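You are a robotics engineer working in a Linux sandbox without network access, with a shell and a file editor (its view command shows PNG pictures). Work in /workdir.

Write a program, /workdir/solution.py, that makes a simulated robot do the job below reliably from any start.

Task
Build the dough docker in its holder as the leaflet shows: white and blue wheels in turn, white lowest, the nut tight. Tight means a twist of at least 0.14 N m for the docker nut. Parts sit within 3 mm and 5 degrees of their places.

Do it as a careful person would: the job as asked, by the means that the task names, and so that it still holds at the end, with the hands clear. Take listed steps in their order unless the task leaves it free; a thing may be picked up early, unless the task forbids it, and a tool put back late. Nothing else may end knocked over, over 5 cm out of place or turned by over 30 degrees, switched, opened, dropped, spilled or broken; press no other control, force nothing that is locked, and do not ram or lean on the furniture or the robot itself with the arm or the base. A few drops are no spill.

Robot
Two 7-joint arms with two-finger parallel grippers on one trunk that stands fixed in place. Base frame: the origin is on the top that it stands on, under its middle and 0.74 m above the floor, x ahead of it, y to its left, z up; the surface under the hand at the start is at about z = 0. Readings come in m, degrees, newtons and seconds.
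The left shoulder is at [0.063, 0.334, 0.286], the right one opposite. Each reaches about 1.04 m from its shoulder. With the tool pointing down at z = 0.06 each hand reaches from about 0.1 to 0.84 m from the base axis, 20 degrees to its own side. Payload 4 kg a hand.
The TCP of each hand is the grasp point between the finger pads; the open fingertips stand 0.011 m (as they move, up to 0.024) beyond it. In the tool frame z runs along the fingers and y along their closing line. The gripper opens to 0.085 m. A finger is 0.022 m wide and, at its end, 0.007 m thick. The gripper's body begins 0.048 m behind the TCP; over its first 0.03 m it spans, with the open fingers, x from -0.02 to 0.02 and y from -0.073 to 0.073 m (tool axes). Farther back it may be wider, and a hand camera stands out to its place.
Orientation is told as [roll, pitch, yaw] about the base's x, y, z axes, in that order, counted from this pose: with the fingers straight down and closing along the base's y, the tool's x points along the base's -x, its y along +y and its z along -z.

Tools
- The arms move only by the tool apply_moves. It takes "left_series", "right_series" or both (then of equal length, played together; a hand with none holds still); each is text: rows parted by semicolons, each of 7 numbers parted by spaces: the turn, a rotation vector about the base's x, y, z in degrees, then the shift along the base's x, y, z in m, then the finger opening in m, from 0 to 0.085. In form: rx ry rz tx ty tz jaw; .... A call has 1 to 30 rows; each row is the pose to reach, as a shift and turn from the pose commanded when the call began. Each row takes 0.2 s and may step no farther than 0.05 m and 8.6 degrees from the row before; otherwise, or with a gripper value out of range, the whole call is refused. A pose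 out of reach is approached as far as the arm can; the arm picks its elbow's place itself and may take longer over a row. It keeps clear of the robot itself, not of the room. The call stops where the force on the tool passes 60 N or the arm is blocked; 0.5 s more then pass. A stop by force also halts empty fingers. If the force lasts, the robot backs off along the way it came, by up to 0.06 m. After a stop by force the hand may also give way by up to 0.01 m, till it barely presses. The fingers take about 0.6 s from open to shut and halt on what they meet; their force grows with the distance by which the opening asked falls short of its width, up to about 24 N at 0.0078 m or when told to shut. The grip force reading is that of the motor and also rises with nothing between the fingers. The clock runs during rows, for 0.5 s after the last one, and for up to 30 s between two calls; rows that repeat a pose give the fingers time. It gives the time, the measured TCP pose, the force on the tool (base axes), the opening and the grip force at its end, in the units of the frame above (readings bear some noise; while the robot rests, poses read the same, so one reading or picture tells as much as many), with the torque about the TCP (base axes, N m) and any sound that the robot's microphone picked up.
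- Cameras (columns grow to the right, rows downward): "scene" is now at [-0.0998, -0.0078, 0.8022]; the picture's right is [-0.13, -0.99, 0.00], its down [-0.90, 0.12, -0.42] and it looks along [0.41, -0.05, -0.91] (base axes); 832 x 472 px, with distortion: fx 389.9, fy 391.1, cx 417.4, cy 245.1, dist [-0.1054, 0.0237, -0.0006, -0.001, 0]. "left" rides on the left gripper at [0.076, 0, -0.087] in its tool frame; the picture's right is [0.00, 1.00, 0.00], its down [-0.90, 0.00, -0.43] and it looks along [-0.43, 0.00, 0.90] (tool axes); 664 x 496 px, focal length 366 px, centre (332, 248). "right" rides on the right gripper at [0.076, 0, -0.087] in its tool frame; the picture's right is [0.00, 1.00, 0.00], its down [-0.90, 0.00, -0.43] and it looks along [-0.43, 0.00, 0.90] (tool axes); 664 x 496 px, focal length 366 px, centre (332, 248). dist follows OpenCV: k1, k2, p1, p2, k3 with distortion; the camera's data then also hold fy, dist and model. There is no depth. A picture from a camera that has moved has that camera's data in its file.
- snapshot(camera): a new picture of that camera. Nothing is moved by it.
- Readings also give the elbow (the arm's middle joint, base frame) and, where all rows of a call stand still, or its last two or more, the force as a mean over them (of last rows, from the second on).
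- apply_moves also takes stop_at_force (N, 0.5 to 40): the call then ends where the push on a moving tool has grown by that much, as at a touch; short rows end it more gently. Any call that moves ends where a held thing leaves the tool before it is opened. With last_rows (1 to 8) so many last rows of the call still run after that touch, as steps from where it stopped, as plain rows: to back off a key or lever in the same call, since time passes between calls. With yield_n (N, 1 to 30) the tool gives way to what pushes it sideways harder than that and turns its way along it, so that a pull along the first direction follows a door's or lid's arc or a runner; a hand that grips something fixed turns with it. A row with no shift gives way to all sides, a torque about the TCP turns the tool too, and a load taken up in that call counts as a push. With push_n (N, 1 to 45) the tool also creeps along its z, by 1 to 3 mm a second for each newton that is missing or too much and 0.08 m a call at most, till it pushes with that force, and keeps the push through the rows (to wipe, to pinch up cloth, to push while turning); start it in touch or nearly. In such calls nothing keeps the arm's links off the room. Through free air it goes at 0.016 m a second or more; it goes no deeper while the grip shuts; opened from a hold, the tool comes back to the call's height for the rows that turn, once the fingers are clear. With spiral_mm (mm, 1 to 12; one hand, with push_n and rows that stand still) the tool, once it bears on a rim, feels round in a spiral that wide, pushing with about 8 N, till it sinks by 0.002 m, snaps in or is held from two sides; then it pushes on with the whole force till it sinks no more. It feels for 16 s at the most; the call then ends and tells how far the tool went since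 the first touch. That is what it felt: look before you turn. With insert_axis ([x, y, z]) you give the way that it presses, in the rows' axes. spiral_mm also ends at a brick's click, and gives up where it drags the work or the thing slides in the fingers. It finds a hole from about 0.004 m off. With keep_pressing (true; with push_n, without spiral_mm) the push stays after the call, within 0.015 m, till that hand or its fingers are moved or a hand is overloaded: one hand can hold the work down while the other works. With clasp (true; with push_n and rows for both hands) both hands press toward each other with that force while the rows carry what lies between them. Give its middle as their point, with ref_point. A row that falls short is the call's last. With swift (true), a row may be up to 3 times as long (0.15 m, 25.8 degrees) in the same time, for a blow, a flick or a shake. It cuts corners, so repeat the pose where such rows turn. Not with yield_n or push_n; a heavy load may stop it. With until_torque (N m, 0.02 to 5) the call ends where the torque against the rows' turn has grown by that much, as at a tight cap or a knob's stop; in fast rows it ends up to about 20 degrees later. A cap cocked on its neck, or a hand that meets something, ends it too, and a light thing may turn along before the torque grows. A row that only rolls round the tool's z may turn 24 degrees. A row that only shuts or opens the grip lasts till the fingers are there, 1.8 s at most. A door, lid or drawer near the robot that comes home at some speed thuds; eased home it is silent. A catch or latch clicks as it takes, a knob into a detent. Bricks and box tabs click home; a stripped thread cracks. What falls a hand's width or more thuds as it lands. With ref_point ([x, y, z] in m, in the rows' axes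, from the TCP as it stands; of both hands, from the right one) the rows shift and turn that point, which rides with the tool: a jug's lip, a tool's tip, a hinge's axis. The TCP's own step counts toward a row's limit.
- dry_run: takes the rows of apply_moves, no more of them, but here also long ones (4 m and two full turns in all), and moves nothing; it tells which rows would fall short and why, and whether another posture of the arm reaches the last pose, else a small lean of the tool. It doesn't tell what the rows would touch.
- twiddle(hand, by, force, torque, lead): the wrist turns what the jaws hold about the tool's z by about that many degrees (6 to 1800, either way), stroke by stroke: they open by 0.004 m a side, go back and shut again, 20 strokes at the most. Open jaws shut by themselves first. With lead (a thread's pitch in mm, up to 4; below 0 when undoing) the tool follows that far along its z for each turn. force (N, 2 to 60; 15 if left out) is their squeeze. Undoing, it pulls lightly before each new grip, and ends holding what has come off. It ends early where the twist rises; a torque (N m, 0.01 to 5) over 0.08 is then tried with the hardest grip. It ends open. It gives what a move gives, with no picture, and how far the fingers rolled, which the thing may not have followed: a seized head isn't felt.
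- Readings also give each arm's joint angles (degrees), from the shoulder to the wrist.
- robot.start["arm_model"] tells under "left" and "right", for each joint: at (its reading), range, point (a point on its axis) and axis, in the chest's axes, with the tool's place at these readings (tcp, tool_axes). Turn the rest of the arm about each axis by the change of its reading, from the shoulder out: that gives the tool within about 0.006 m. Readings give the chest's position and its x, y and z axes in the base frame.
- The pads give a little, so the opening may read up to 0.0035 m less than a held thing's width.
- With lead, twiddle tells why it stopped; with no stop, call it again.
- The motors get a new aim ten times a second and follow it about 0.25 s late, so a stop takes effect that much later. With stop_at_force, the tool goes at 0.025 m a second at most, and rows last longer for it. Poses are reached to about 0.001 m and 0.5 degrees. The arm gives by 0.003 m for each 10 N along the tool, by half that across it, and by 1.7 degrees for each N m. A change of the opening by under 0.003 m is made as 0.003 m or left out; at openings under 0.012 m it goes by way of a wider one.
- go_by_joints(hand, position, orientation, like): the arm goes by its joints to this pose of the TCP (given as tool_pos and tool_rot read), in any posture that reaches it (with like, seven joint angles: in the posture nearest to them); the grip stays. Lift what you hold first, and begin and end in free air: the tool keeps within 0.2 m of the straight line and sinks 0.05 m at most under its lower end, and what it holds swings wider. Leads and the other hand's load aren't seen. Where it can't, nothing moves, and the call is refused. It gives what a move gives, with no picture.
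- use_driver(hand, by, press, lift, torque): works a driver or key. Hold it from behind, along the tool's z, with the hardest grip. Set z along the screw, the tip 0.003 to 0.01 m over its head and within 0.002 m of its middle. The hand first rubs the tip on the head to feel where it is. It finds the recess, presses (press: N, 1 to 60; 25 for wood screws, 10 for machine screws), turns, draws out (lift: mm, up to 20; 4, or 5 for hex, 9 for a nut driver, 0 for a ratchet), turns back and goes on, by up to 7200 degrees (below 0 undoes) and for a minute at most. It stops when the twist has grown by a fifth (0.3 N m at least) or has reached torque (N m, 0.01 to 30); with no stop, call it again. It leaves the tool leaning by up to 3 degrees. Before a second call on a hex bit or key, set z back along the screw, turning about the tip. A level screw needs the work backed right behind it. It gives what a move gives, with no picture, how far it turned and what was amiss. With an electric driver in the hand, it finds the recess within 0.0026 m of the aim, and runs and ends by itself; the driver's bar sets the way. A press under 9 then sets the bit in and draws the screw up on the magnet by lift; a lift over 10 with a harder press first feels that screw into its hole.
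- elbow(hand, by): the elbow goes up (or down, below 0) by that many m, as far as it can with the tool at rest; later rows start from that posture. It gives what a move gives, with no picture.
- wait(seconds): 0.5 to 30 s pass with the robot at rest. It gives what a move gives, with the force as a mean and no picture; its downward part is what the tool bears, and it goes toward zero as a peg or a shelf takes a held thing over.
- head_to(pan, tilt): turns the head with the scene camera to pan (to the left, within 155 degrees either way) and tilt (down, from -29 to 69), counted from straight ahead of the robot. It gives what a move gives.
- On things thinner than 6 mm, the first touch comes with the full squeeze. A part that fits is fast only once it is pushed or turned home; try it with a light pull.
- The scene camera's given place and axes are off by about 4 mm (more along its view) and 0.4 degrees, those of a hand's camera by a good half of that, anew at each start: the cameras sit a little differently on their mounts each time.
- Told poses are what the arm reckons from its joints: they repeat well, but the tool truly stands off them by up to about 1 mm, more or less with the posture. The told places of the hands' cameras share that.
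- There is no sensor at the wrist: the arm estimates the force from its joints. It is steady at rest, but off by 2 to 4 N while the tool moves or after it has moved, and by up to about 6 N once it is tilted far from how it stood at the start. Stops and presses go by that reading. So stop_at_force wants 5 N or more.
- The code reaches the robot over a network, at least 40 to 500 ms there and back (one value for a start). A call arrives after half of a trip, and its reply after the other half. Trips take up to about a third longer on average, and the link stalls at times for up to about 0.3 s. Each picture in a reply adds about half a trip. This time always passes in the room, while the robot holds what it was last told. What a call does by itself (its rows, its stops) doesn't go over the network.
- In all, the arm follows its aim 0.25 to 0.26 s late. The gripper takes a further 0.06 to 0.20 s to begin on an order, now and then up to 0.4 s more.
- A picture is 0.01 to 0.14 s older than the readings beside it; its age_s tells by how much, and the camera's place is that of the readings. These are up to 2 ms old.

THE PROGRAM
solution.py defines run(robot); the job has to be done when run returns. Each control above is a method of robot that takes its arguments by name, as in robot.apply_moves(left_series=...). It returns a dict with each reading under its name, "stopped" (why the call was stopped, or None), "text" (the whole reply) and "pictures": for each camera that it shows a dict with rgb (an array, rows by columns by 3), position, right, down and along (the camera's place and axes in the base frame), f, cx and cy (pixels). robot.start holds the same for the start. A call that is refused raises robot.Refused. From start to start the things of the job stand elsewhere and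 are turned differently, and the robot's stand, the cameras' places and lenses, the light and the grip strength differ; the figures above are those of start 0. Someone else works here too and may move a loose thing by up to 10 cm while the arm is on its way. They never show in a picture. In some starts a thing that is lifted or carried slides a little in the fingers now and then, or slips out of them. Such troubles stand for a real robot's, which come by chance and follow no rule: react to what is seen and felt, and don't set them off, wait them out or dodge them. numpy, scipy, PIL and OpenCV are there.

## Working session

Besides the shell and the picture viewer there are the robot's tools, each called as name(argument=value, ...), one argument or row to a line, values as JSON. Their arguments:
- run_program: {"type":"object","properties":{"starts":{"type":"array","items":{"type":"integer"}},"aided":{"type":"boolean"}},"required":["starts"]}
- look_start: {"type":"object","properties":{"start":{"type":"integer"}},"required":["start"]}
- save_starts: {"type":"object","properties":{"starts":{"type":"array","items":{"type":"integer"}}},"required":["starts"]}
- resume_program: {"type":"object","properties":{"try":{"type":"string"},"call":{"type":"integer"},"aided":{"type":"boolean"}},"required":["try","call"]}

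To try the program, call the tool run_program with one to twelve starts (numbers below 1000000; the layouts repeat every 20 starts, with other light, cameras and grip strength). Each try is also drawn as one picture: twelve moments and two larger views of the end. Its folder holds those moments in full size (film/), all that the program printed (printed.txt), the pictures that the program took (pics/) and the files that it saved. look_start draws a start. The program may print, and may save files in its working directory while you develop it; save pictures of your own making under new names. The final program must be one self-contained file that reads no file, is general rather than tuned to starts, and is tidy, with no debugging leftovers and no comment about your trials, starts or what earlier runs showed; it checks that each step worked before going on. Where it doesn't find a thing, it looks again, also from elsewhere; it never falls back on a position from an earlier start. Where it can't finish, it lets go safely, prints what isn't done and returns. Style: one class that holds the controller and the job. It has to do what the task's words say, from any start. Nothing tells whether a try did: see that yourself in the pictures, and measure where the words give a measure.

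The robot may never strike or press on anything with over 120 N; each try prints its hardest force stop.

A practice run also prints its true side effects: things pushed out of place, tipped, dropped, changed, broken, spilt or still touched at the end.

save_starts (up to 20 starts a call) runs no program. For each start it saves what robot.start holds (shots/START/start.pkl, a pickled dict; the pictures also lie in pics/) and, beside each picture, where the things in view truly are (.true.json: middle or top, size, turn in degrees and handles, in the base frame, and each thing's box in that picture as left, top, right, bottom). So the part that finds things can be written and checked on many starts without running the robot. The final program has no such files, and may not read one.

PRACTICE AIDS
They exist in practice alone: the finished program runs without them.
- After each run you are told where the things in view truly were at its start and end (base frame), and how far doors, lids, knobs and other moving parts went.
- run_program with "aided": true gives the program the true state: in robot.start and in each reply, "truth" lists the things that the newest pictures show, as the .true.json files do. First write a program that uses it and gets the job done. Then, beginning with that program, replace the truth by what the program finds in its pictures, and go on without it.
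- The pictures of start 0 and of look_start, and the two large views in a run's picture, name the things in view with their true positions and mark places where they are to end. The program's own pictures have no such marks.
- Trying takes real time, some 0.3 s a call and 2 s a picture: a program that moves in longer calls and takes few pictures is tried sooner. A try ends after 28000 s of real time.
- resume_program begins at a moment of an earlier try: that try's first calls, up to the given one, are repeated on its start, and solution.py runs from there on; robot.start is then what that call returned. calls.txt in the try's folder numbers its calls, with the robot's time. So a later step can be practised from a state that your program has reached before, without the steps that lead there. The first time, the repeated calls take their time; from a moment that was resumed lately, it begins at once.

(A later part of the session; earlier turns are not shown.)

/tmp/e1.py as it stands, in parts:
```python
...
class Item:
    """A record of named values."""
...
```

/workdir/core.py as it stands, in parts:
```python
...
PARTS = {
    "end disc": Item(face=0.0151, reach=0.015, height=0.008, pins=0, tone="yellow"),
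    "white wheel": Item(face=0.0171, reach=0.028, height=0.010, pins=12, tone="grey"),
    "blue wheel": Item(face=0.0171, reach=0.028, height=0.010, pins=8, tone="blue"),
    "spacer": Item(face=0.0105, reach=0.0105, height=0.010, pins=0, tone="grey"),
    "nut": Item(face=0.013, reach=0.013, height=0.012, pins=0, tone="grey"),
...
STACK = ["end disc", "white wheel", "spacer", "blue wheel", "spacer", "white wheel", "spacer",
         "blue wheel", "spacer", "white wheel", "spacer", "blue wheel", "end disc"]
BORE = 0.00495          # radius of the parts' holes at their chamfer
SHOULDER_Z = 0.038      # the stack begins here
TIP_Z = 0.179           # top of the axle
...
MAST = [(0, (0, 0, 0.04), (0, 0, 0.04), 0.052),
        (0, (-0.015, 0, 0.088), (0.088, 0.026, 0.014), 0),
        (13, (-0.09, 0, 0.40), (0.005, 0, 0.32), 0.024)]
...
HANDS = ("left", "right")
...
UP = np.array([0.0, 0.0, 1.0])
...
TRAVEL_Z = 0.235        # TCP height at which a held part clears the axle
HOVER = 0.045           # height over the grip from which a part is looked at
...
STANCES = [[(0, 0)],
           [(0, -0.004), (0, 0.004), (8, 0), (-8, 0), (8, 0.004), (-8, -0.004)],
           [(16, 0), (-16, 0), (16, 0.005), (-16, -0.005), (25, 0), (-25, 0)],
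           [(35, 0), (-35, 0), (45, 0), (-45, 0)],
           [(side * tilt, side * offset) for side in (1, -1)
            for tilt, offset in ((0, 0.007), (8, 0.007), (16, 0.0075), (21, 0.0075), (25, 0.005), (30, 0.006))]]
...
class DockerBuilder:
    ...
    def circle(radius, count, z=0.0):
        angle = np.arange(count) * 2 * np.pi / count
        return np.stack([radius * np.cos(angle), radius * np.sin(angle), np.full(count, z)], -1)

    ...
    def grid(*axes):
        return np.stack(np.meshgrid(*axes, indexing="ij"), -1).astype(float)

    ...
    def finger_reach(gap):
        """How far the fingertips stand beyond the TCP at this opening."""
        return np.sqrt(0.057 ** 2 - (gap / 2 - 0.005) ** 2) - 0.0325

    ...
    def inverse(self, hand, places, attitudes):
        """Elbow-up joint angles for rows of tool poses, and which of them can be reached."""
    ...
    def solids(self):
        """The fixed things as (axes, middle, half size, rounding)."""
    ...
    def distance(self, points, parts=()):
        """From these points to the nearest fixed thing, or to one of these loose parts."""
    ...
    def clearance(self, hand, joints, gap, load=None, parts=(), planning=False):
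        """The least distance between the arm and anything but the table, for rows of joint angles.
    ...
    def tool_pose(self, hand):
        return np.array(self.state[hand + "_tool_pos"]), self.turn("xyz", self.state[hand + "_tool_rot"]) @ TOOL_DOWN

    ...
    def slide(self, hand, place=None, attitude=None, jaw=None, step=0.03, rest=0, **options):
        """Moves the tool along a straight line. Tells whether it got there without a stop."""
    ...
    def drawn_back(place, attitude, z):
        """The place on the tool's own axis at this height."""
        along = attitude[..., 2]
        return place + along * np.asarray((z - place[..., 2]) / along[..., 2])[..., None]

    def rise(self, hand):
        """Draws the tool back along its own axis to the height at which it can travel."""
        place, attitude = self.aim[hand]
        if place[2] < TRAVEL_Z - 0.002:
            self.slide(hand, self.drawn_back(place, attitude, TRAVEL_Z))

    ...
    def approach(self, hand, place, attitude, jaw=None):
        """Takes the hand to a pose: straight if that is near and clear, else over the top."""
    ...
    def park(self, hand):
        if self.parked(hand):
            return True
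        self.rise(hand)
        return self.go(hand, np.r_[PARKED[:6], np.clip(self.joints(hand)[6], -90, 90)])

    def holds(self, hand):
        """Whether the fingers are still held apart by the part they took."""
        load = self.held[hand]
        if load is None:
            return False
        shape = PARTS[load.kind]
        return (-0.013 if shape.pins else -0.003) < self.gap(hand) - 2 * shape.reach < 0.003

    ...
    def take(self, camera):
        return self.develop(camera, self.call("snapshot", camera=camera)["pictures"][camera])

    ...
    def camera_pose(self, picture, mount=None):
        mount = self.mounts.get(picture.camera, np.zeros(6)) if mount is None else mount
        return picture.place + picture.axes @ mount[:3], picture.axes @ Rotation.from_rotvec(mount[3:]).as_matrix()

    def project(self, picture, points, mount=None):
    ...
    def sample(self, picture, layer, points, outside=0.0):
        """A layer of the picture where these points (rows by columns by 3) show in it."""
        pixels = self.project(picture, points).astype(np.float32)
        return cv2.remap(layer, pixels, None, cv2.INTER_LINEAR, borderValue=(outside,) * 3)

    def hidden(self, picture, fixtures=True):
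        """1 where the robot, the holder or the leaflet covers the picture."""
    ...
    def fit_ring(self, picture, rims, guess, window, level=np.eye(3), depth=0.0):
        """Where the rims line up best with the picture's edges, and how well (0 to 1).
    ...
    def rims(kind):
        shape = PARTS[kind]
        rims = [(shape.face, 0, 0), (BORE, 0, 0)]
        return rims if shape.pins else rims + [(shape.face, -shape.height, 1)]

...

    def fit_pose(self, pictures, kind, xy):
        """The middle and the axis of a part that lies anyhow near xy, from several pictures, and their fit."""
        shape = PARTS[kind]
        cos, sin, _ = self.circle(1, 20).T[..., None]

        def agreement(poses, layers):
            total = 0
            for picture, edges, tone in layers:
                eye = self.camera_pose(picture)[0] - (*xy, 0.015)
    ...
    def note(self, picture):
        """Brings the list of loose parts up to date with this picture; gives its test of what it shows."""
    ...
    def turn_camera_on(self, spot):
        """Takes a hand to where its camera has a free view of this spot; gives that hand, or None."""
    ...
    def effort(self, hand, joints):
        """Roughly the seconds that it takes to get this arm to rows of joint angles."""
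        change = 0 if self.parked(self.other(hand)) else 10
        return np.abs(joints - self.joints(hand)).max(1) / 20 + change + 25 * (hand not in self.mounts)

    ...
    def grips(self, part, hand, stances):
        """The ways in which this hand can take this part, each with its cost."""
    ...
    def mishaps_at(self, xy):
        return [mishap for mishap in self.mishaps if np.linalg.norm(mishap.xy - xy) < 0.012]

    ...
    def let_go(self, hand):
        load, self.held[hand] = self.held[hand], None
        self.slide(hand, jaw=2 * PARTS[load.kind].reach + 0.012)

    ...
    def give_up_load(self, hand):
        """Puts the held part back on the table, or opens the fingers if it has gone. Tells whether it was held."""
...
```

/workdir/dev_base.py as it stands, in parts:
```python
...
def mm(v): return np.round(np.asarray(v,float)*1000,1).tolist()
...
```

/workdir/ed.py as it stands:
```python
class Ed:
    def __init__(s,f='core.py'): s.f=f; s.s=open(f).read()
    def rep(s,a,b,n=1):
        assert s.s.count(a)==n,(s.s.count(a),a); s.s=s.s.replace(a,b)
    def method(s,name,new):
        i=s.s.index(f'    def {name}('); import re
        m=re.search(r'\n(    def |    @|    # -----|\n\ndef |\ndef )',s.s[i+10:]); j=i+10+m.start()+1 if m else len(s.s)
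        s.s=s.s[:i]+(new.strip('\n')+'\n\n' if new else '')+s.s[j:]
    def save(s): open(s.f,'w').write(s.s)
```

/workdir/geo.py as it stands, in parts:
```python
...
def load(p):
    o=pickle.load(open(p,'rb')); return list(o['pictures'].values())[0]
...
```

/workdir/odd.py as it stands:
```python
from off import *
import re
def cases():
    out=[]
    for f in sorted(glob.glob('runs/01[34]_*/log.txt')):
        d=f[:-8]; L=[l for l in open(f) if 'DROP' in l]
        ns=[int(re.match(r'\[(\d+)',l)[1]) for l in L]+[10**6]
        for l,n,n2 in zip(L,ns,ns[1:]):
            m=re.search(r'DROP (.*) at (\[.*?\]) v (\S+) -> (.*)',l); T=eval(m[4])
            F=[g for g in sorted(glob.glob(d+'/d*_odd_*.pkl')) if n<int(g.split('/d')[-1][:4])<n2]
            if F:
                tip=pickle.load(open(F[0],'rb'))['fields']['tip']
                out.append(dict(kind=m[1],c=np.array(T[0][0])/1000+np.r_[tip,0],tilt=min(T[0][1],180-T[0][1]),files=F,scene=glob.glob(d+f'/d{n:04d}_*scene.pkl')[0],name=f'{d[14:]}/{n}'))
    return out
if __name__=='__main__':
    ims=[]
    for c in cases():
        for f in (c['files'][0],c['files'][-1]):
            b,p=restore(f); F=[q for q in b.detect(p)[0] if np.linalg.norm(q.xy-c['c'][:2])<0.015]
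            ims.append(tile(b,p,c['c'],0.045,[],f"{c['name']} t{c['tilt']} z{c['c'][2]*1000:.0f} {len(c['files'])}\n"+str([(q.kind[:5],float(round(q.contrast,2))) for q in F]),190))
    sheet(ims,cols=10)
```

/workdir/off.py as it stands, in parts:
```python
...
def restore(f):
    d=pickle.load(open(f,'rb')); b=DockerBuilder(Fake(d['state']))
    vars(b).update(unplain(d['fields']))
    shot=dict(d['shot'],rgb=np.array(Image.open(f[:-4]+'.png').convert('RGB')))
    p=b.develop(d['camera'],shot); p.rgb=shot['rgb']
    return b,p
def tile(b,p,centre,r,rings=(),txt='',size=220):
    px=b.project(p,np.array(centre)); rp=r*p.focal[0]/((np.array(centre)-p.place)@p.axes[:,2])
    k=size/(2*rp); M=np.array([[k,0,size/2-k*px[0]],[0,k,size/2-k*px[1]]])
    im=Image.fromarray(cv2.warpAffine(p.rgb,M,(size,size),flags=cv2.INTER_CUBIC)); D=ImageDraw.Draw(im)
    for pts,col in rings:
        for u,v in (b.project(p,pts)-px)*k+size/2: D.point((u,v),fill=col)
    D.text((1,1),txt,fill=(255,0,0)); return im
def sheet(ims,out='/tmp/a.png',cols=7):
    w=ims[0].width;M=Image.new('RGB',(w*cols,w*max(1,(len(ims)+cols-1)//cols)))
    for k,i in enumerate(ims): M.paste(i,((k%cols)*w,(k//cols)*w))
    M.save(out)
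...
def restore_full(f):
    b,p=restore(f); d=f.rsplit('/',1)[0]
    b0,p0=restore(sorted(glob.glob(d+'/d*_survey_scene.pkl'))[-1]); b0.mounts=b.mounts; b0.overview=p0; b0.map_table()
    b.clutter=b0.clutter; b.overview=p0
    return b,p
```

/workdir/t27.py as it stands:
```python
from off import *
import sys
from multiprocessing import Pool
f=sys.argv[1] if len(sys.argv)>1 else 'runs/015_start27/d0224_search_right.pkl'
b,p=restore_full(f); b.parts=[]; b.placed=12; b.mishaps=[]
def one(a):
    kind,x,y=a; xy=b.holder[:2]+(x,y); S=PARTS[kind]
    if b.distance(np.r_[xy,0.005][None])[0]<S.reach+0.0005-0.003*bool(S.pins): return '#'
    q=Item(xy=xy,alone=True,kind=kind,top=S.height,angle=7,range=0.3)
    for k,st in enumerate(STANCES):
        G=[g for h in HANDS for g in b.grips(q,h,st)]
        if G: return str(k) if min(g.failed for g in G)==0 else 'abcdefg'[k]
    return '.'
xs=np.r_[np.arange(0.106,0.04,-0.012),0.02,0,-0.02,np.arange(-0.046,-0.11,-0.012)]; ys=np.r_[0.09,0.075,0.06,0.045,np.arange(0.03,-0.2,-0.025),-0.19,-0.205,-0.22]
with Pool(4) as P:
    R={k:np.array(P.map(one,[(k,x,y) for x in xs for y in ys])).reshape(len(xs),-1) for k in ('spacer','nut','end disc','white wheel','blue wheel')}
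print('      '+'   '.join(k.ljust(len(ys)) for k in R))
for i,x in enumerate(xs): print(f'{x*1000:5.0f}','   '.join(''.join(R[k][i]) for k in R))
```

View /tmp/a.png

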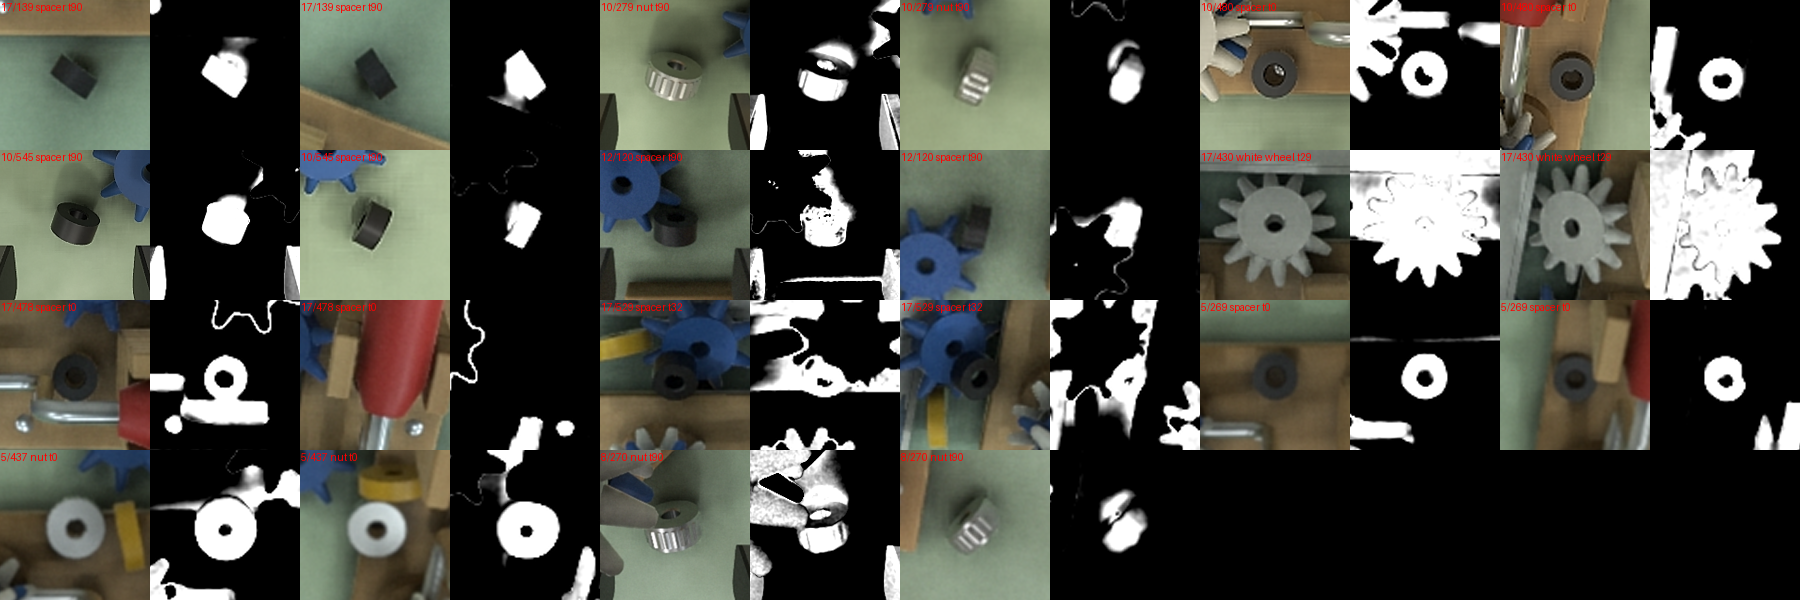

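```bash
cd /workdir && cat > e.py <<'EOF'
from ed import Ed
e=Ed()
e.method('fit_pose','''
    def pose_fit(self, picture, edges, kind, poses):
        """How well a part shows in the picture at each of these poses (middle, axis)."""
        shape = PARTS[kind]
        eye = self.camera_pose(picture)[0] - poses[0, :3]
        facing = poses[:, 3:] @ eye / np.linalg.norm(eye)
        middle, axis = poses[:, None, :3], poses[:, None, 3:] * np.where(facing < 0, -1, 1)[:, None, None]
        across = np.cross(axis, eye) + 1e-9
        across /= np.linalg.norm(across, axis=-1, keepdims=True)
        cos, sin, _ = self.circle(1, 16).T[..., None]
        ring, way = cos * across + sin * np.cross(across, axis), cos * np.cross(across, axis) - sin * across

        def edge(points, ways):
            along = self.project(picture, points + 1e-4 * ways) - self.project(picture, points)
            angle = 2 * np.arctan2(along[..., 0], -along[..., 1])
            found = self.sample(picture, edges, points)
            return (found[..., 0] * np.cos(angle) + found[..., 1] * np.sin(angle)).mean(1)

        def outline(radius, height):
            return middle + radius * ring - np.sign(sin.round(3)) * axis * height / 2

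        def tone(points):
            return self.sample(picture, picture.tones[shape.tone], points).mean(1)

        top, facing = middle + axis * shape.height / 2, np.abs(facing)
        fit = 0.3 * facing * edge(top + BORE * ring, way) + 0.3 * tone(outline(shape.face - 0.002, shape.height - 0.004))
        fit -= 0.2 * tone(outline(shape.reach + 0.003, shape.height + 0.006)) + 0.2
        if shape.pins:
            return fit + 0.7 * edge(top + shape.face * ring, way) + 0.4 * np.minimum(tone(middle + 0.022 * ring) - 0.4, 0)
        sides = middle + np.array([[-1], [-1], [1], [1]]) * shape.face * across + np.array([[-1], [1]] * 2) * axis * 0.002
        return (fit + 0.5 * edge(outline(shape.face, shape.height), way) + 0.2 * edge(top + shape.face * ring, way)
                + 0.3 * (1 - facing) * edge(sides, axis))

    def fit_pose(self, pictures, kind, xy):
        """The middle and the axis of a part that lies anyhow near xy, from several pictures, and their fit."""
        shape, rng, count = PARTS[kind], np.random.default_rng(0), 24000
        lean = np.radians(np.clip(rng.uniform(-10, 120, count), 0, 90))
        bearing = rng.uniform(0, 2 * np.pi, count)
        rest = np.maximum(shape.face * np.sin(lean) + shape.height / 2 * np.cos(lean), shape.reach * np.sin(lean))
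        poses = np.c_[xy + rng.uniform(-0.02, 0.02, (count, 2)), rest + rng.choice([0, 0, PLATE_Z], count),
                      np.sin(lean) * np.cos(bearing), np.sin(lean) * np.sin(bearing), np.cos(lean)]
        for size in (1, 1, 0.7, 0.5, 0.5, 0.3, 0.2, 0.1):
            poses[:, 3:] /= np.linalg.norm(poses[:, 3:], axis=1, keepdims=True)
            fits = 0
            for picture in pictures:
                edges = 1.6 * cv2.GaussianBlur(picture.edges, (0, 0), 1.2) if size > 0.5 else picture.edges
                fits += np.concatenate([self.pose_fit(picture, edges, kind, chunk) for chunk in np.array_split(poses, 8)])
            best = poses[np.argsort(-fits)[:int(200 * size)]]
            poses = np.repeat(best, 30, 0)
            poses = np.r_[best, poses + size * rng.normal(size=poses.shape) * np.repeat([0.0012, 0.12], 3)]
        return best[0, :3], best[0, 3:] * np.copysign(1, best[0, 5]), fits.max() / len(pictures)
''')
e.rep("SHOULDER_Z = 0.038 ","PLATE_Z = 0.014         # top of the holder's base plate\nSHOULDER_Z = 0.038 ")
e.save()
EOF
python e.py; cat > t26.py <<'EOF'
from odd import *
from multiprocessing import Pool
mode=sys.argv[1] if len(sys.argv)>1 else 'all'
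def one(c):
    rng=np.random.default_rng(1)
    P=[restore(f) for f in c['files']]; b=P[0][0]; ps=[p for _,p in P]
    ps=ps[-2:]+ps[:1]*(len(ps)>2 and mode=='all')
    t=time.time(); m,a,fit=b.fit_pose(ps,c['kind'],c['c'][:2]+rng.uniform(-0.01,0.01,2))
    t=time.time()-t; wrong=[round(float(b.fit_pose(ps,k,c['c'][:2])[2]),2) for k in PARTS if k!=c['kind'] and PARTS[k].tone==PARTS[c['kind']].tone]
    print(c['name'],c['kind'],len(ps),'err',mm(m-c['c']),'tilt',c['tilt'],round(np.degrees(np.arccos(a[2]))),'fit',round(fit,2),f'{t:.1f}s',wrong,flush=True)
    L=Rotation.align_vectors([a],[UP])[0].as_matrix(); S=PARTS[c['kind']]
    return tile(b,ps[0],c['c'],0.04,[(m+b.circle(S.face,60,z*S.height/2)@L.T,(255,0,0)) for z in(1,-1)],c['name'],190)
with Pool(2) as P: sheet(P.map(one,cases()[1:],1),cols=9)
EOF
python t26.py all
```

```text
17/139 spacer 3 err [-0.6, 0.2, -4.3] tilt 90 89 fit 0.55 1.7s [0.24, 0.3]
10/279 nut 3 err [1.2, 0.0, -0.6] tilt 90 78 fit 0.33 2.2s [0.06, 0.31]
10/513 blue wheel 3 err [1.5, 0.1, 0.0] tilt 17 17 fit 0.64 1.4s []
10/480 spacer 2 err [1.2, 0.5, 0.9] tilt 0 2 fit 0.76 1.1s [0.23, 0.34]
10/545 spacer 3 err [1.4, 0.1, 0.5] tilt 90 90 fit 0.63 1.7s [0.09, 0.3]
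12/120 spacer 3 err [-0.4, 0.6, 0.2] tilt 90 90 fit 0.46 1.7s [0.14, 0.35]
12/268 end disc 3 err [-1.3, 1.1, 0.2] tilt 16 17 fit 0.8 1.7s []
12/335 blue wheel 3 err [1.1, -1.9, -0.2] tilt 4 7 fit 0.67 1.4s []
12/164 white wheel 3 err [-1.0, 0.2, -0.0] tilt 10 13 fit 0.44 1.4s [0.16, 0.22]
12/717 white wheel 3 err [0.7, -1.2, 0.6] tilt 12 12 fit 0.5 1.3s [0.22, 0.19]
12/750 white wheel 3 err [0.9, -1.5, 0.2] tilt 15 17 fit 0.5 1.4s [0.27, 0.27]
17/211 end disc 2 err [0.2, 0.2, -1.3] tilt 90 88 fit 0.69 1.1s []
17/231 blue wheel 2 err [0.0, -0.1, -0.3] tilt 33 32 fit 0.62 0.8s []
17/293 blue wheel 2 err [0.0, 0.2, -0.9] tilt 28 30 fit 0.48 0.8s []
17/430 white wheel 2 err [-0.3, -0.1, -0.5] tilt 29 29 fit 0.42 0.9s [0.27, 0.28]
17/478 spacer 2 err [-0.8, 0.1, 0.7] tilt 0 8 fit 0.32 1.1s [0.26, 0.2]
5/269 spacer 2 err [-0.7, 0.4, 0.5] tilt 0 8 fit 0.7 1.1s [0.25, 0.32]
17/529 spacer 2 err [-0.3, 0.6, -2.8] tilt 32 33 fit 0.41 1.1s [0.37, 0.32]
5/335 end disc 2 err [-0.5, 0.1, 0.7] tilt 90 90 fit 0.47 1.1s []
5/637 blue wheel 3 err [-0.4, 0.4, -0.7] tilt 90 89 fit 0.43 1.3s []
5/437 nut 2 err [-1.0, 0.3, 0.8] tilt 0 7 fit 0.79 1.1s [0.34, 0.41]
8/437 white wheel 2 err [-0.0, 0.3, -1.2] tilt 42 42 fit 0.44 0.9s [0.32, 0.35]
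8/270 nut 3 err [0.6, -2.7, 1.1] tilt 90 76 fit 0.24 1.6s [0.06, 0.23]
8/461 end disc 3 err [-0.3, 0.4, -0.6] tilt 40 41 fit 0.75 1.7s []
8/564 blue wheel 2 err [0.0, 1.2, -1.5] tilt 26 26 fit 0.51 0.8s []
```

```bash
cd /workdir && python t26.py far | awk '{printf "%s | ", $0} NR%2==0{print ""}' | sed 's/ wheel//g' | cut -c1-220; python t26.py all >/dev/null
```

```text
10/279 nut 2 err [-0.2, -3.0, -6.6] tilt 90 73 fit 0.37 1.1s [0.14, 0.41] | 17/139 spacer 2 err [-0.5, -0.1, -5.2] tilt 90 88 fit 0.64 1.5s [0.3, 0.36] | 
10/513 blue 2 err [1.7, 0.2, -0.3] tilt 17 19 fit 0.62 0.8s [] | 10/480 spacer 2 err [1.2, 0.5, 0.9] tilt 0 2 fit 0.76 1.1s [0.23, 0.34] | 
10/545 spacer 2 err [1.5, 0.4, 0.5] tilt 90 89 fit 0.59 1.1s [0.23, 0.4] | 12/120 spacer 2 err [1.1, 0.6, 0.6] tilt 90 78 fit 0.49 1.1s [0.24, 0.43] | 
12/268 end disc 2 err [-1.4, 1.3, -0.5] tilt 16 19 fit 0.84 1.1s [] | 12/164 white 2 err [0.4, 0.1, -1.0] tilt 10 7 fit 0.44 0.8s [0.32, 0.29] | 
12/335 blue 2 err [0.7, -2.1, 0.3] tilt 4 6 fit 0.68 0.8s [] | 12/717 white 2 err [0.9, -1.4, 0.5] tilt 12 15 fit 0.47 0.8s [0.25, 0.24] | 
12/750 white 2 err [0.9, -1.1, -0.4] tilt 15 16 fit 0.49 0.9s [0.34, 0.33] | 17/211 end disc 2 err [0.2, 0.2, -1.3] tilt 90 88 fit 0.69 1.1s [] | 
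17/231 blue 2 err [0.0, -0.1, -0.3] tilt 33 32 fit 0.62 0.8s [] | 17/293 blue 2 err [0.0, 0.2, -0.9] tilt 28 30 fit 0.48 0.8s [] | 
17/430 white 2 err [-0.3, -0.1, -0.5] tilt 29 29 fit 0.42 0.8s [0.27, 0.28] | 17/478 spacer 2 err [-0.8, 0.1, 0.7] tilt 0 8 fit 0.32 1.1s [0.26, 0.2] | 
17/529 spacer 2 err [-0.3, 0.6, -2.8] tilt 32 33 fit 0.41 1.0s [0.37, 0.32] | 5/269 spacer 2 err [-0.7, 0.4, 0.5] tilt 0 8 fit 0.7 1.1s [0.25, 0.32] | 
5/335 end disc 2 err [-0.5, 0.1, 0.7] tilt 90 90 fit 0.47 1.4s [] | 5/637 blue 2 err [-0.4, 1.4, -3.0] tilt 90 88 fit 0.5 1.2s [] | 
5/437 nut 2 err [-1.0, 0.3, 0.8] tilt 0 7 fit 0.79 1.6s [0.34, 0.41] | 8/270 nut 2 err [0.5, -1.5, -5.3] tilt 90 73 fit 0.3 1.6s [0.1, 0.3] | 
8/437 white 2 err [-0.0, 0.3, -1.2] tilt 42 42 fit 0.44 0.9s [0.32, 0.35] | 8/564 blue 2 err [0.0, 1.2, -1.5] tilt 26 26 fit 0.51 0.8s [] | 
8/461 end disc 2 err [-0.5, 0.2, -1.3] tilt 40 41 fit 0.79 1.5s [] | 
```

View /tmp/a.png

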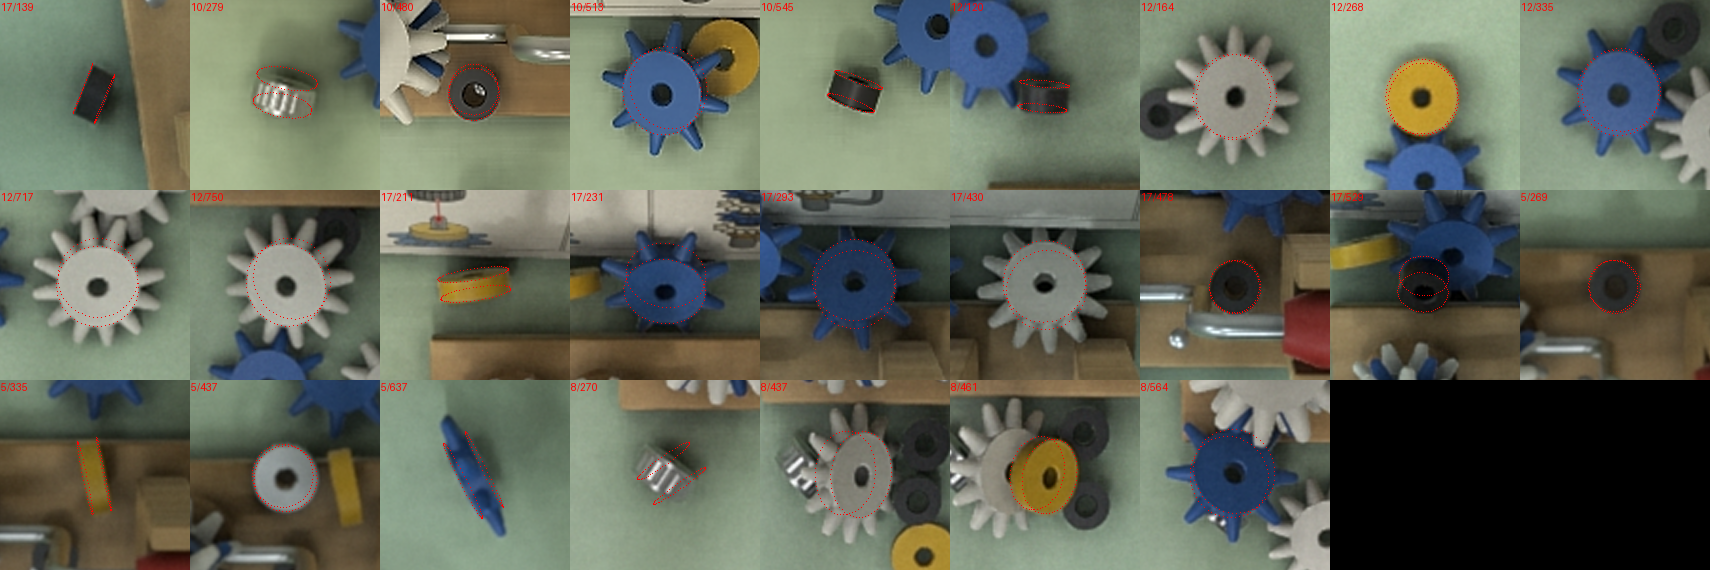

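```bash
cd /workdir && cat > e.py <<'EOF'
from ed import Ed
e=Ed()
# vision
e.rep('''    def hidden(self, picture, fixtures=True):
        """1 where the robot, the holder or the leaflet covers the picture."""''','''    def hidden(self, picture, taller_than=0.0):
        """1 where the robot, the holder or the leaflet covers the picture."""''')
e.rep('''        solids = self.solids() if fixtures else self.solids()[:len(MAST) + len(HANDS)]
        for solid_axes, middle, half, rounding in solids:
''','''        for solid_axes, middle, half, rounding in self.solids():
''')
e.rep("            if ((hull - place) @ axes[:, 2]).max() > 0.05:\n","            if ((hull - place) @ axes[:, 2]).max() > 0.05 and hull[:, 2].max() > taller_than:\n")
e.rep('''            margin = 0.005 + 4 * part.range / picture.focal[0]
''','''            slant = np.linalg.norm(part.xy - place[:2]) / place[2]
            margin = 0.005 + 4 * part.range / picture.focal[0] + 0.005 * max(slant - 0.6, 0)
''')
e.rep('''        for new in filter(self.ours, found):
''','''        for new in found:
''')
e.rep('''            if old is None:
                self.parts.append(new)
''','''            if old is None:
                self.parts += [new] if self.ours(new) else []
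''')
e.rep('''        rest = np.maximum(shape.face * np.sin(lean) + shape.height / 2 * np.cos(lean), shape.reach * np.sin(lean))
        poses = np.c_[xy + rng.uniform(-0.02, 0.02, (count, 2)), rest + rng.choice([0, 0, PLATE_Z], count),
                      np.sin(lean) * np.cos(bearing), np.sin(lean) * np.sin(bearing), np.cos(lean)]
        for size in (1, 1, 0.7, 0.5, 0.5, 0.3, 0.2, 0.1):
            poses[:, 3:] /= np.linalg.norm(poses[:, 3:], axis=1, keepdims=True)
''','''
        def resting_height(axes):
            cos, sin = np.abs(axes[:, 2]), np.hypot(axes[:, 0], axes[:, 1])
            return np.maximum(shape.face * sin + shape.height / 2 * cos, shape.reach * sin) - 0.001

        axes = np.c_[np.sin(lean) * np.cos(bearing), np.sin(lean) * np.sin(bearing), np.cos(lean)]
        poses = np.c_[xy + rng.uniform(-0.02, 0.02, (count, 2)),
                      resting_height(axes) + rng.choice([0, 0, PLATE_Z], count), axes]
        for size in (1, 1, 0.7, 0.5, 0.5, 0.3, 0.2, 0.1):
            poses[:, 3:] /= np.linalg.norm(poses[:, 3:], axis=1, keepdims=True)
            poses[:, 2] = np.maximum(poses[:, 2], resting_height(poses[:, 3:]))
''')
e.rep('''    def ours(self, part):''','''    def strays(self, picture, kind):
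        """Places where the picture shows a patch of this kind's colour that is no known part."""
        shape, cell = PARTS[kind], 0.002
        plane = self.grid(*[np.arange(-0.6, 0.6, cell)] * 2, [0.015])[:, :, 0] + (*self.holder[:2], 0)
        eye = self.camera_pose(picture)[0]
        patch = ((self.sample(picture, picture.tones[shape.tone], plane) > 0.6)
                 & (self.sample(picture, self.hidden(picture, taller_than=0.02), plane, 1) < 0.5)
                 & (np.linalg.norm(plane - eye, axis=-1) < 1.7 * eye[2]))
        for part in self.usable_parts():
            patch &= np.linalg.norm(plane[..., :2] - part.xy, axis=-1) > PARTS[part.kind].reach + 0.008
        labels, count = ndimage.label(ndimage.binary_opening(ndimage.binary_fill_holes(patch), np.ones((3, 3))))
        patches = sorted((plane[labels == label, :2] for label in range(1, count + 1)), key=len, reverse=True)
        return [points.mean(0) for points in patches
                if shape.face * shape.height < len(points) * cell ** 2 < 8 * shape.reach ** 2
                and self.ours(Item(xy=points.mean(0), alone=True)) and self.trouble_at(points.mean(0)) < 15]

    def ours(self, part):''')
e.rep('''    def parts_but(self, part):''','''    def usable_parts(self, kind=None):
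        return [part for part in self.parts if kind in (None, part.kind) and self.trouble_at(part.xy) < 9]

    def parts_but(self, part):''')
# search
e.method('search','''
    def search(self, kind, count=1):
        """Looks for so many parts of this kind: with the scene camera, then with the hands where that cannot see."""
        def found():
            return len(self.usable_parts(kind)) >= count and self.plan_grip(kind)

        for hand in HANDS:
            self.park(hand)
        spots = self.grid(*[np.arange(-0.6, 0.6, 0.02)] * 2, [0.01]).reshape(-1, 3) + (*self.holder[:2], 0)
        free = self.distance(spots + np.array([0, 0.05, 0.12])[:, None, None] * UP).min(0) > 0.01
        spots = np.array([spot for spot in spots[free & (spots[:, 0] > -0.05)] if self.ours(Item(xy=spot[:2], alone=True))])
        camera = "scene"
        for _ in range(25):
            if camera:
                picture = self.take(camera)
                shows = self.note(picture)
                spots = spots[[not shows(spot[:2]) for spot in spots]]
                for xy in self.strays(picture, kind)[:3] * 2:
                    if not found() and self.trouble_at(xy) < 15:
                        self.rescue(kind, xy)
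                if found():
                    break
            if not len(spots):
                break
            apart = np.linalg.norm(spots[:, None] - spots, axis=-1)
            best = np.argmax((apart < 0.06).sum(1) / (0.1 + np.linalg.norm(spots[:, :2] - self.holder[:2], axis=1)) ** 3)
            camera = self.turn_camera_on(spots[best])
            spots = spots[apart[best] > 0.05]
        return self.plan_grip(kind)
''')
e.rep('''    def turn_camera_on(self, spot):
        """Takes a hand to where its camera has a free view of this spot; gives that hand, or None."""''','''    def turn_camera_on(self, spot, earlier=()):
        """Takes a hand to a free view of this spot, away from these earlier pictures; gives that hand, or None."""''')
e.rep('''        free = self.distance(spot + np.linspace(0, 1, 25)[:, None, None] * (eyes - spot)).min(0)
''','''        free = self.distance(spot + np.linspace(0.1, 1, 25)[:, None, None] * (eyes - spot)).min(0)
        alike = sum(np.maximum(0.16 - np.linalg.norm(eyes - picture.place, axis=1), 0) for picture in earlier)
''')
e.rep("cost = self.effort(hand, joints) - 2000 * np.minimum(free, 0.012)","cost = self.effort(hand, joints) - 4000 * np.minimum(free, 0.02) + 300 * alike")
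# grips
e.method('grip_pose','''
    def grip_pose(self, part, way):
        """The pose at which the closed fingers hold this part with their tips just above the way's floor."""
        shape, attitude, lean = PARTS[part.kind], self.attitude(way.yaw, way.tilt), np.radians(way.tilt)
        tips = self.finger_reach(2 * shape.reach)
        place = self.drawn_back(np.r_[part.xy, part.top], attitude, way.floor + shape.height)
        place -= attitude @ (way.offset - 0.011 * np.sin(lean), 0, tips - 0.004)
        place[2] = way.floor + 0.0015 + tips * np.cos(lean) + 0.011 * abs(np.sin(lean))
        return place, attitude

    def flat_ways(self, part, hand, stances):
        """The ways to set the fingers round a part that lies flat on the table."""
        pins = PARTS[part.kind].pins
        count = 4 * pins or 36
        yaws = (part.angle if pins else self.state[hand + "_tool_rot"][2]) + np.arange(count) * 360 / count
        ways = []
        for i, yaw in enumerate(yaws):
            for tilt, offset in stances:
                # A wheel is held by two pins a side, but by one where slanted pads would miss the second.
                steady = abs(tilt) <= (0 if pins == 8 else 10) and abs(offset) <= (0 if pins else 0.004)
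                off_pins = abs((i if steady else i + 2) % 4 - 2) * bool(pins)
                ways.append(Item(yaw=yaw, tilt=tilt, offset=offset, floor=0.0, steady=steady,
                                 cost=12 * off_pins + abs(tilt) + 2000 * abs(offset) + 25 * (not steady)))
        return ways

    def stray_ways(self, part, stances):
        """The ways to set the fingers across the width of a part that lies anyhow."""
        askew = {yaw: abs(part.axis @ self.attitude(yaw)[:, 1]) for yaw in range(0, 360, 10)}
        return [Item(yaw=yaw, tilt=tilt, offset=offset, floor=floor, steady=False,
                     cost=150 * askew[yaw] + abs(tilt) + 2000 * (abs(offset) + floor))
                for yaw in askew if askew[yaw] < 0.25 for tilt, offset in stances for floor in FLOORS
                if floor < part.top - PARTS[part.kind].height / 2 - 0.001]
''')
i=e.s.index('    def grips(self'); j=e.s.index('        opening = 2 * shape.reach + 0.012\n        others')
e.s=e.s[:i]+'''    def grips(self, part, hand, ways):
        """Those of these ways in which this hand can take this part, each with its pose and cost."""
        places, attitudes = map(np.array, zip(*(self.grip_pose(part, way) for way in ways)))
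'''+e.s[j:].replace('opening = 2 * shape.reach + 0.012','opening = 2 * PARTS[part.kind].reach + 0.012',1)
e.rep("for z in (0.0, 0.025, 0.05, 0.085, 0.13, TRAVEL_Z - places[0, 2]):","for z in (0.0, 0.025, 0.05, 0.085, 0.13, TRAVEL_Z - places[:, 2]):")
e.rep('''        # What lies close to the axle goes first, before the stack is in the way.
        cost += 400 * min(np.linalg.norm(part.xy - self.holder[:2]), 0.13)
''','''        cost += 400 * min(np.linalg.norm(part.xy - self.holder[:2]), 0.13)
''')
e.rep("# Where a hole is tried","FLOORS = (0.0, 0.005, 0.01, PLATE_Z + 0.0012, 0.021)        # heights above which the fingertips may stay\n# Where a hole is tried")
e.method('note_mishap','''
    def trouble_at(self, xy):
        return sum(mishap.weight for mishap in self.mishaps_at(xy))

    def note_mishap(self, xy, attitude=np.eye(3), weight=1):
        self.mishaps.append(Item(xy=xy, attitude=attitude, weight=weight))
''')
e.s=e.s.replace("self.note_mishap(grip)","self.note_mishap(part.xy, grip.attitude)")
e.method('plan_grip','''
    def best_grip(self, parts, ways):
        """The best grip on any of these parts, with the fingers upright if that can be."""
        best = None
        for stances in STANCES:
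            options = [grip for part in parts for hand in HANDS for grip in self.grips(part, hand, ways(part, hand, stances))]
            best = min(options + [best] * bool(best), key=lambda grip: grip.cost, default=None)
            if best and best.room > 0.005 and not best.failed:
                break
        return best

    def plan_grip(self, kind):
        """How to take a part of this kind. One that the stack will hem in, or that lies on another, goes first."""
        def urgent(part):
            return (np.linalg.norm(part.xy - self.holder[:2]) < 0.085
                    or any(np.linalg.norm(part.xy - other.xy) < PARTS[kind].reach + PARTS[other.kind].reach
                           for other in self.parts_but(part)))

        parts = self.usable_parts(kind)
        first = self.best_grip([part for part in parts if urgent(part) and not self.trouble_at(part.xy)], self.flat_ways)
        return first or self.best_grip(parts, self.flat_ways)

    def hover_over(self, grip):
        """Takes the open fingers to above the grip, from where the camera shows the part."""
        return self.approach(grip.hand, self.drawn_back(grip.place, grip.attitude, grip.place[2] + HOVER),
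                             grip.attitude, grip.opening)

    def pinch(self, hand, kind, middle, tilt):
        """Shuts the fingers on the part whose middle is there, and lifts it. Tells whether they got it."""
        place, attitude = self.tool_pose(hand)
        self.held[hand] = Item(kind=kind, tilt=tilt, middle=attitude.T @ (middle - place) * (1, 0, 1))
        self.slide(hand, jaw=0)
        if not self.holds(hand):
            self.let_go(hand)
            return False
        self.rise(hand)
        return True
''')
e.rep("    def stray_ways(self, part, stances):","    def stray_ways(self, part, hand, stances):")
e.rep("askew = {yaw: abs(part.axis @ self.attitude(yaw)[:, 1]) for yaw in range(0, 360, 10)}",'''yaws = self.state[hand + "_tool_rot"][2] + np.arange(0, 360, 10)
        askew = {yaw: abs(part.axis @ self.attitude(yaw)[:, 1]) for yaw in yaws}''')
e.rep("for yaw in askew if askew[yaw] < 0.25","for yaw in yaws if askew[yaw] < 0.25")
e.method('take_up','''
    def take_up(self, grip):
        """Looks at the part from above and, if it lies as planned, takes and lifts it."""
        hand, part = grip.hand, grip.part
        planned = Item(**vars(part))
        if not self.hover_over(grip):
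            self.note_mishap(part.xy, grip.attitude)
            return False
        part.range = np.inf
        picture = self.take(hand)
        self.note(picture)
        if part.range == np.inf:
            self.note_mishap(part.xy, grip.attitude, weight=3)
            self.parts = self.parts_but(part)
            for xy in self.strays(picture, part.kind):
                if np.linalg.norm(xy - part.xy) < 0.02:
                    self.rescue(part.kind, xy)
            return False
        turned = abs(((part.angle - planned.angle) * PARTS[part.kind].pins + 180) % 360 - 180) > 50
        shift = np.r_[part.xy - planned.xy, 0]
        joints = self.inverse(hand, grip.place + shift, grip.attitude)[0]
        room = self.clearance(hand, joints, grip.opening, None, self.parts_but(part))[0]
        if part.kind != planned.kind or turned or np.linalg.norm(shift) > 0.002 or room < min(grip.room - 0.001, 0.005):
            return False
        self.slide(hand, self.drawn_back(grip.place + shift, grip.attitude, grip.place[2] + 0.018))
        arrived = self.slide(hand, grip.place + shift, step=0.004, stop_at_force=7)
        top, contrast = self.fit_ring(self.take(hand), self.rims(part.kind), np.r_[part.xy, part.top], 0.004)
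        if (arrived and contrast > 0.3 and np.linalg.norm(top[:2] - part.xy) < 0.003
                and self.pinch(hand, part.kind, top - UP * part.top / 2, grip.tilt)):
            self.parts = self.parts_but(part)
            return True
        self.slide(hand, self.drawn_back(*self.aim[hand], grip.place[2] + HOVER))
        self.note_mishap(part.xy, grip.attitude)
        return False

    def rescue(self, kind, xy):
        """Takes a part that stands on its rim or leans on something, and lays it flat on the table."""
        pictures = []
        for _ in range(3):
            hand = self.turn_camera_on(np.r_[xy, 0.015], pictures)
            pictures += [self.take(hand)] if hand else []
        for _ in range(2):
            middle, axis, fit = self.fit_pose(pictures, kind, xy) if pictures else (None, None, 0)
            if fit < 0.22:
                self.note_mishap(xy, weight=15)
                return
            self.parts = [part for part in self.parts if np.linalg.norm(part.xy - middle[:2]) > 0.01]
            part = Item(kind=kind, xy=middle[:2], top=middle[2] + PARTS[kind].height / 2, axis=axis)
            grip = self.best_grip([part], self.stray_ways)
            if not grip or not self.hover_over(grip):
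                self.note_mishap(xy, weight=8)
                return
            hand = grip.hand
            pictures.append(self.take(hand))
        self.slide(hand, grip.place, step=0.003, stop_at_force=7)
        across, _, along = axis @ grip.attitude
        self.note_mishap(xy, grip.attitude, weight=4)
        if (np.linalg.norm(self.aim[hand][0] - grip.place) < 0.006
                and self.pinch(hand, kind, middle, -np.degrees(np.arctan(across / along)))):
            self.give_up_load(hand)
        self.rise(hand)
''')
e.rep("np.clip(load.tilt, -35, 35)) for yaw","np.clip(load.tilt, -45, 45)) for yaw")
e.rep("places[i, 2] + 0.02), attitudes[i]):","places[i, 2] + 0.035), attitudes[i]):")
e.rep('''        if fit < 0.3:
            return False
        load.tilt''','''        if fit < 0.3:
            # Laid down at this slant, it falls flat however it sits in the fingers.
            load.tilt = 40.0
            return False
        load.tilt''')
e.rep('''                self.placed += 1
                return
''','''                self.placed += 1
                return
            self.search(kind, STACK[self.placed:].count(kind))
''')
e.save()
EOF
python e.py; sed -i 's/b.grips(q,h,st)/b.grips(q,h,b.flat_ways(q,h,st))/' t27.py; grep -n "grips(" t5.py; cat > t28.py <<'EOF'
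from odd import *
for c in cases():
    out=[]
    for f in [c['scene']]+c['files'][-2:]:
        b,p=restore_full(f); b.mishaps=[]; b.note(p)
        flat=[q.kind[:3] for q in b.parts if np.linalg.norm(q.xy-c['c'][:2])<0.012]
        b.parts=[q for q in b.parts if np.linalg.norm(q.xy-c['c'][:2])>0.012]
        S=b.strays(p,c['kind']); d=[round(np.linalg.norm(s-c['c'][:2])*1000) for s in S]
        out.append(f"{flat or ''}{d}")
    print(c['name'],c['kind'],c['tilt'],*out,sep=' | ')
EOF
python t28.py
```

```text
15:        g=[max([x.room for h in HANDS for x in b.grips(p,h,st_)],default=0) for st_ in STANCES]
10/138 | blue wheel | 0 | ['blu'][3] | ['blu'][2] | ['blu'][2]
17/139 | spacer | 90 | ['spa'][2] | ['spa'][2] | ['spa'][395, 2]
10/279 | nut | 90 | [] | ['nut'][395, 398, 376, 364, 2] | ['nut'][340, 344, 4]
10/480 | spacer | 0 | [] | [399, 1, 65, 405, 401] | [343, 63, 2, 350]
10/513 | blue wheel | 17 | ['blu'][6] | ['blu'][3] | ['blu'][3]
10/545 | spacer | 90 | ['spa'][2] | ['spa'][396, 202, 3, 403, 399] | [341, 223, 202, 349, 2, 346]
12/120 | spacer | 90 | [] | [400, 398, 214] | [344, 344]
12/164 | white wheel | 10 | ['whi'][9] | ['whi'][1, 358, 398, 396] | ['whi'][4, 343, 344]
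12/268 | end disc | 16 | [4] | ['end'][6] | [5]
12/335 | blue wheel | 4 | ['blu'][6] | ['blu'][4] | ['blu'][1]
12/717 | white wheel | 12 | ['whi'][7] | [348, 395, 2] | ['whi'][340, 4, 343, 190]
12/750 | white wheel | 15 | ['whi'][4] | ['whi'][395, 398, 7, 401, 390] | [339, 339, 5, 394, 134]
17/211 | end disc | 90 | [] | [2] | [1]
17/231 | blue wheel | 33 | [] | [3] | [3]
17/293 | blue wheel | 28 | [] | [1, 48] | [22]
17/430 | white wheel | 29 | [523] | [7, 398, 234, 401] | [4, 344, 86]
17/478 | spacer | 0 | [] | [397, 401, 397, 47] | [343, 351, 59]
17/529 | spacer | 32 | [] | [398, 401, 39] | [345, 40, 3, 228]
5/269 | spacer | 0 | [] | [1] | [4]
5/335 | end disc | 90 | [] | [0] | [8]
5/437 | nut | 0 | [] | [3] | [5]
5/637 | blue wheel | 90 | [14] | [4] | [6]
8/270 | nut | 90 | [] | ['nut'][2] | []
8/437 | white wheel | 42 | [11] | [8] | ['whi'][5]
8/461 | end disc | 40 | [] | [] | []
8/564 | blue wheel | 26 | ['whi'][1] | ['blu'][6] | ['blu'][6]
```

```bash
cd /workdir && cat > q.py <<'EOF'
from odd import *
C={c['name']:c for c in cases()}
ims=[]
for n in ('10/279','12/120','8/270','8/461','17/139','10/480'):
    c=C[n]; b,p=restore_full(c['scene']); h=b.hidden(p,0.02)
    ims.append(tile(b,p,c['c'],0.05,[],n,200))
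    p.rgb=np.dstack([255*p.tones[PARTS[c['kind']].tone],255*(1-p.tones['table']),120*h]).astype(np.uint8); ims.append(tile(b,p,c['c'],0.05,[],'',200))
sheet(ims,cols=6); A=Image.open('/tmp/a.png')
c=C['10/545']; b,p=restore_full(c['files'][-1]); h=b.hidden(p,0.02)
im=Image.fromarray((p.rgb*(1-0.5*h[...,None])+np.array([0,0,90])*h[...,None]).astype(np.uint8)); D=ImageDraw.Draw(im)
b.mishaps=[]; b.note(p)
for s in b.strays(p,'spacer'):
    u,v=b.project(p,np.r_[s,0.015]); D.ellipse((u-6,v-6,u+6,v+6),outline=(255,0,0))
M=Image.new('RGB',(1870,500)); M.paste(A,(0,0)); M.paste(im,(1200,0)); M.save('/tmp/a.png')
EOF
python q.py
```

```text
(no output)
```

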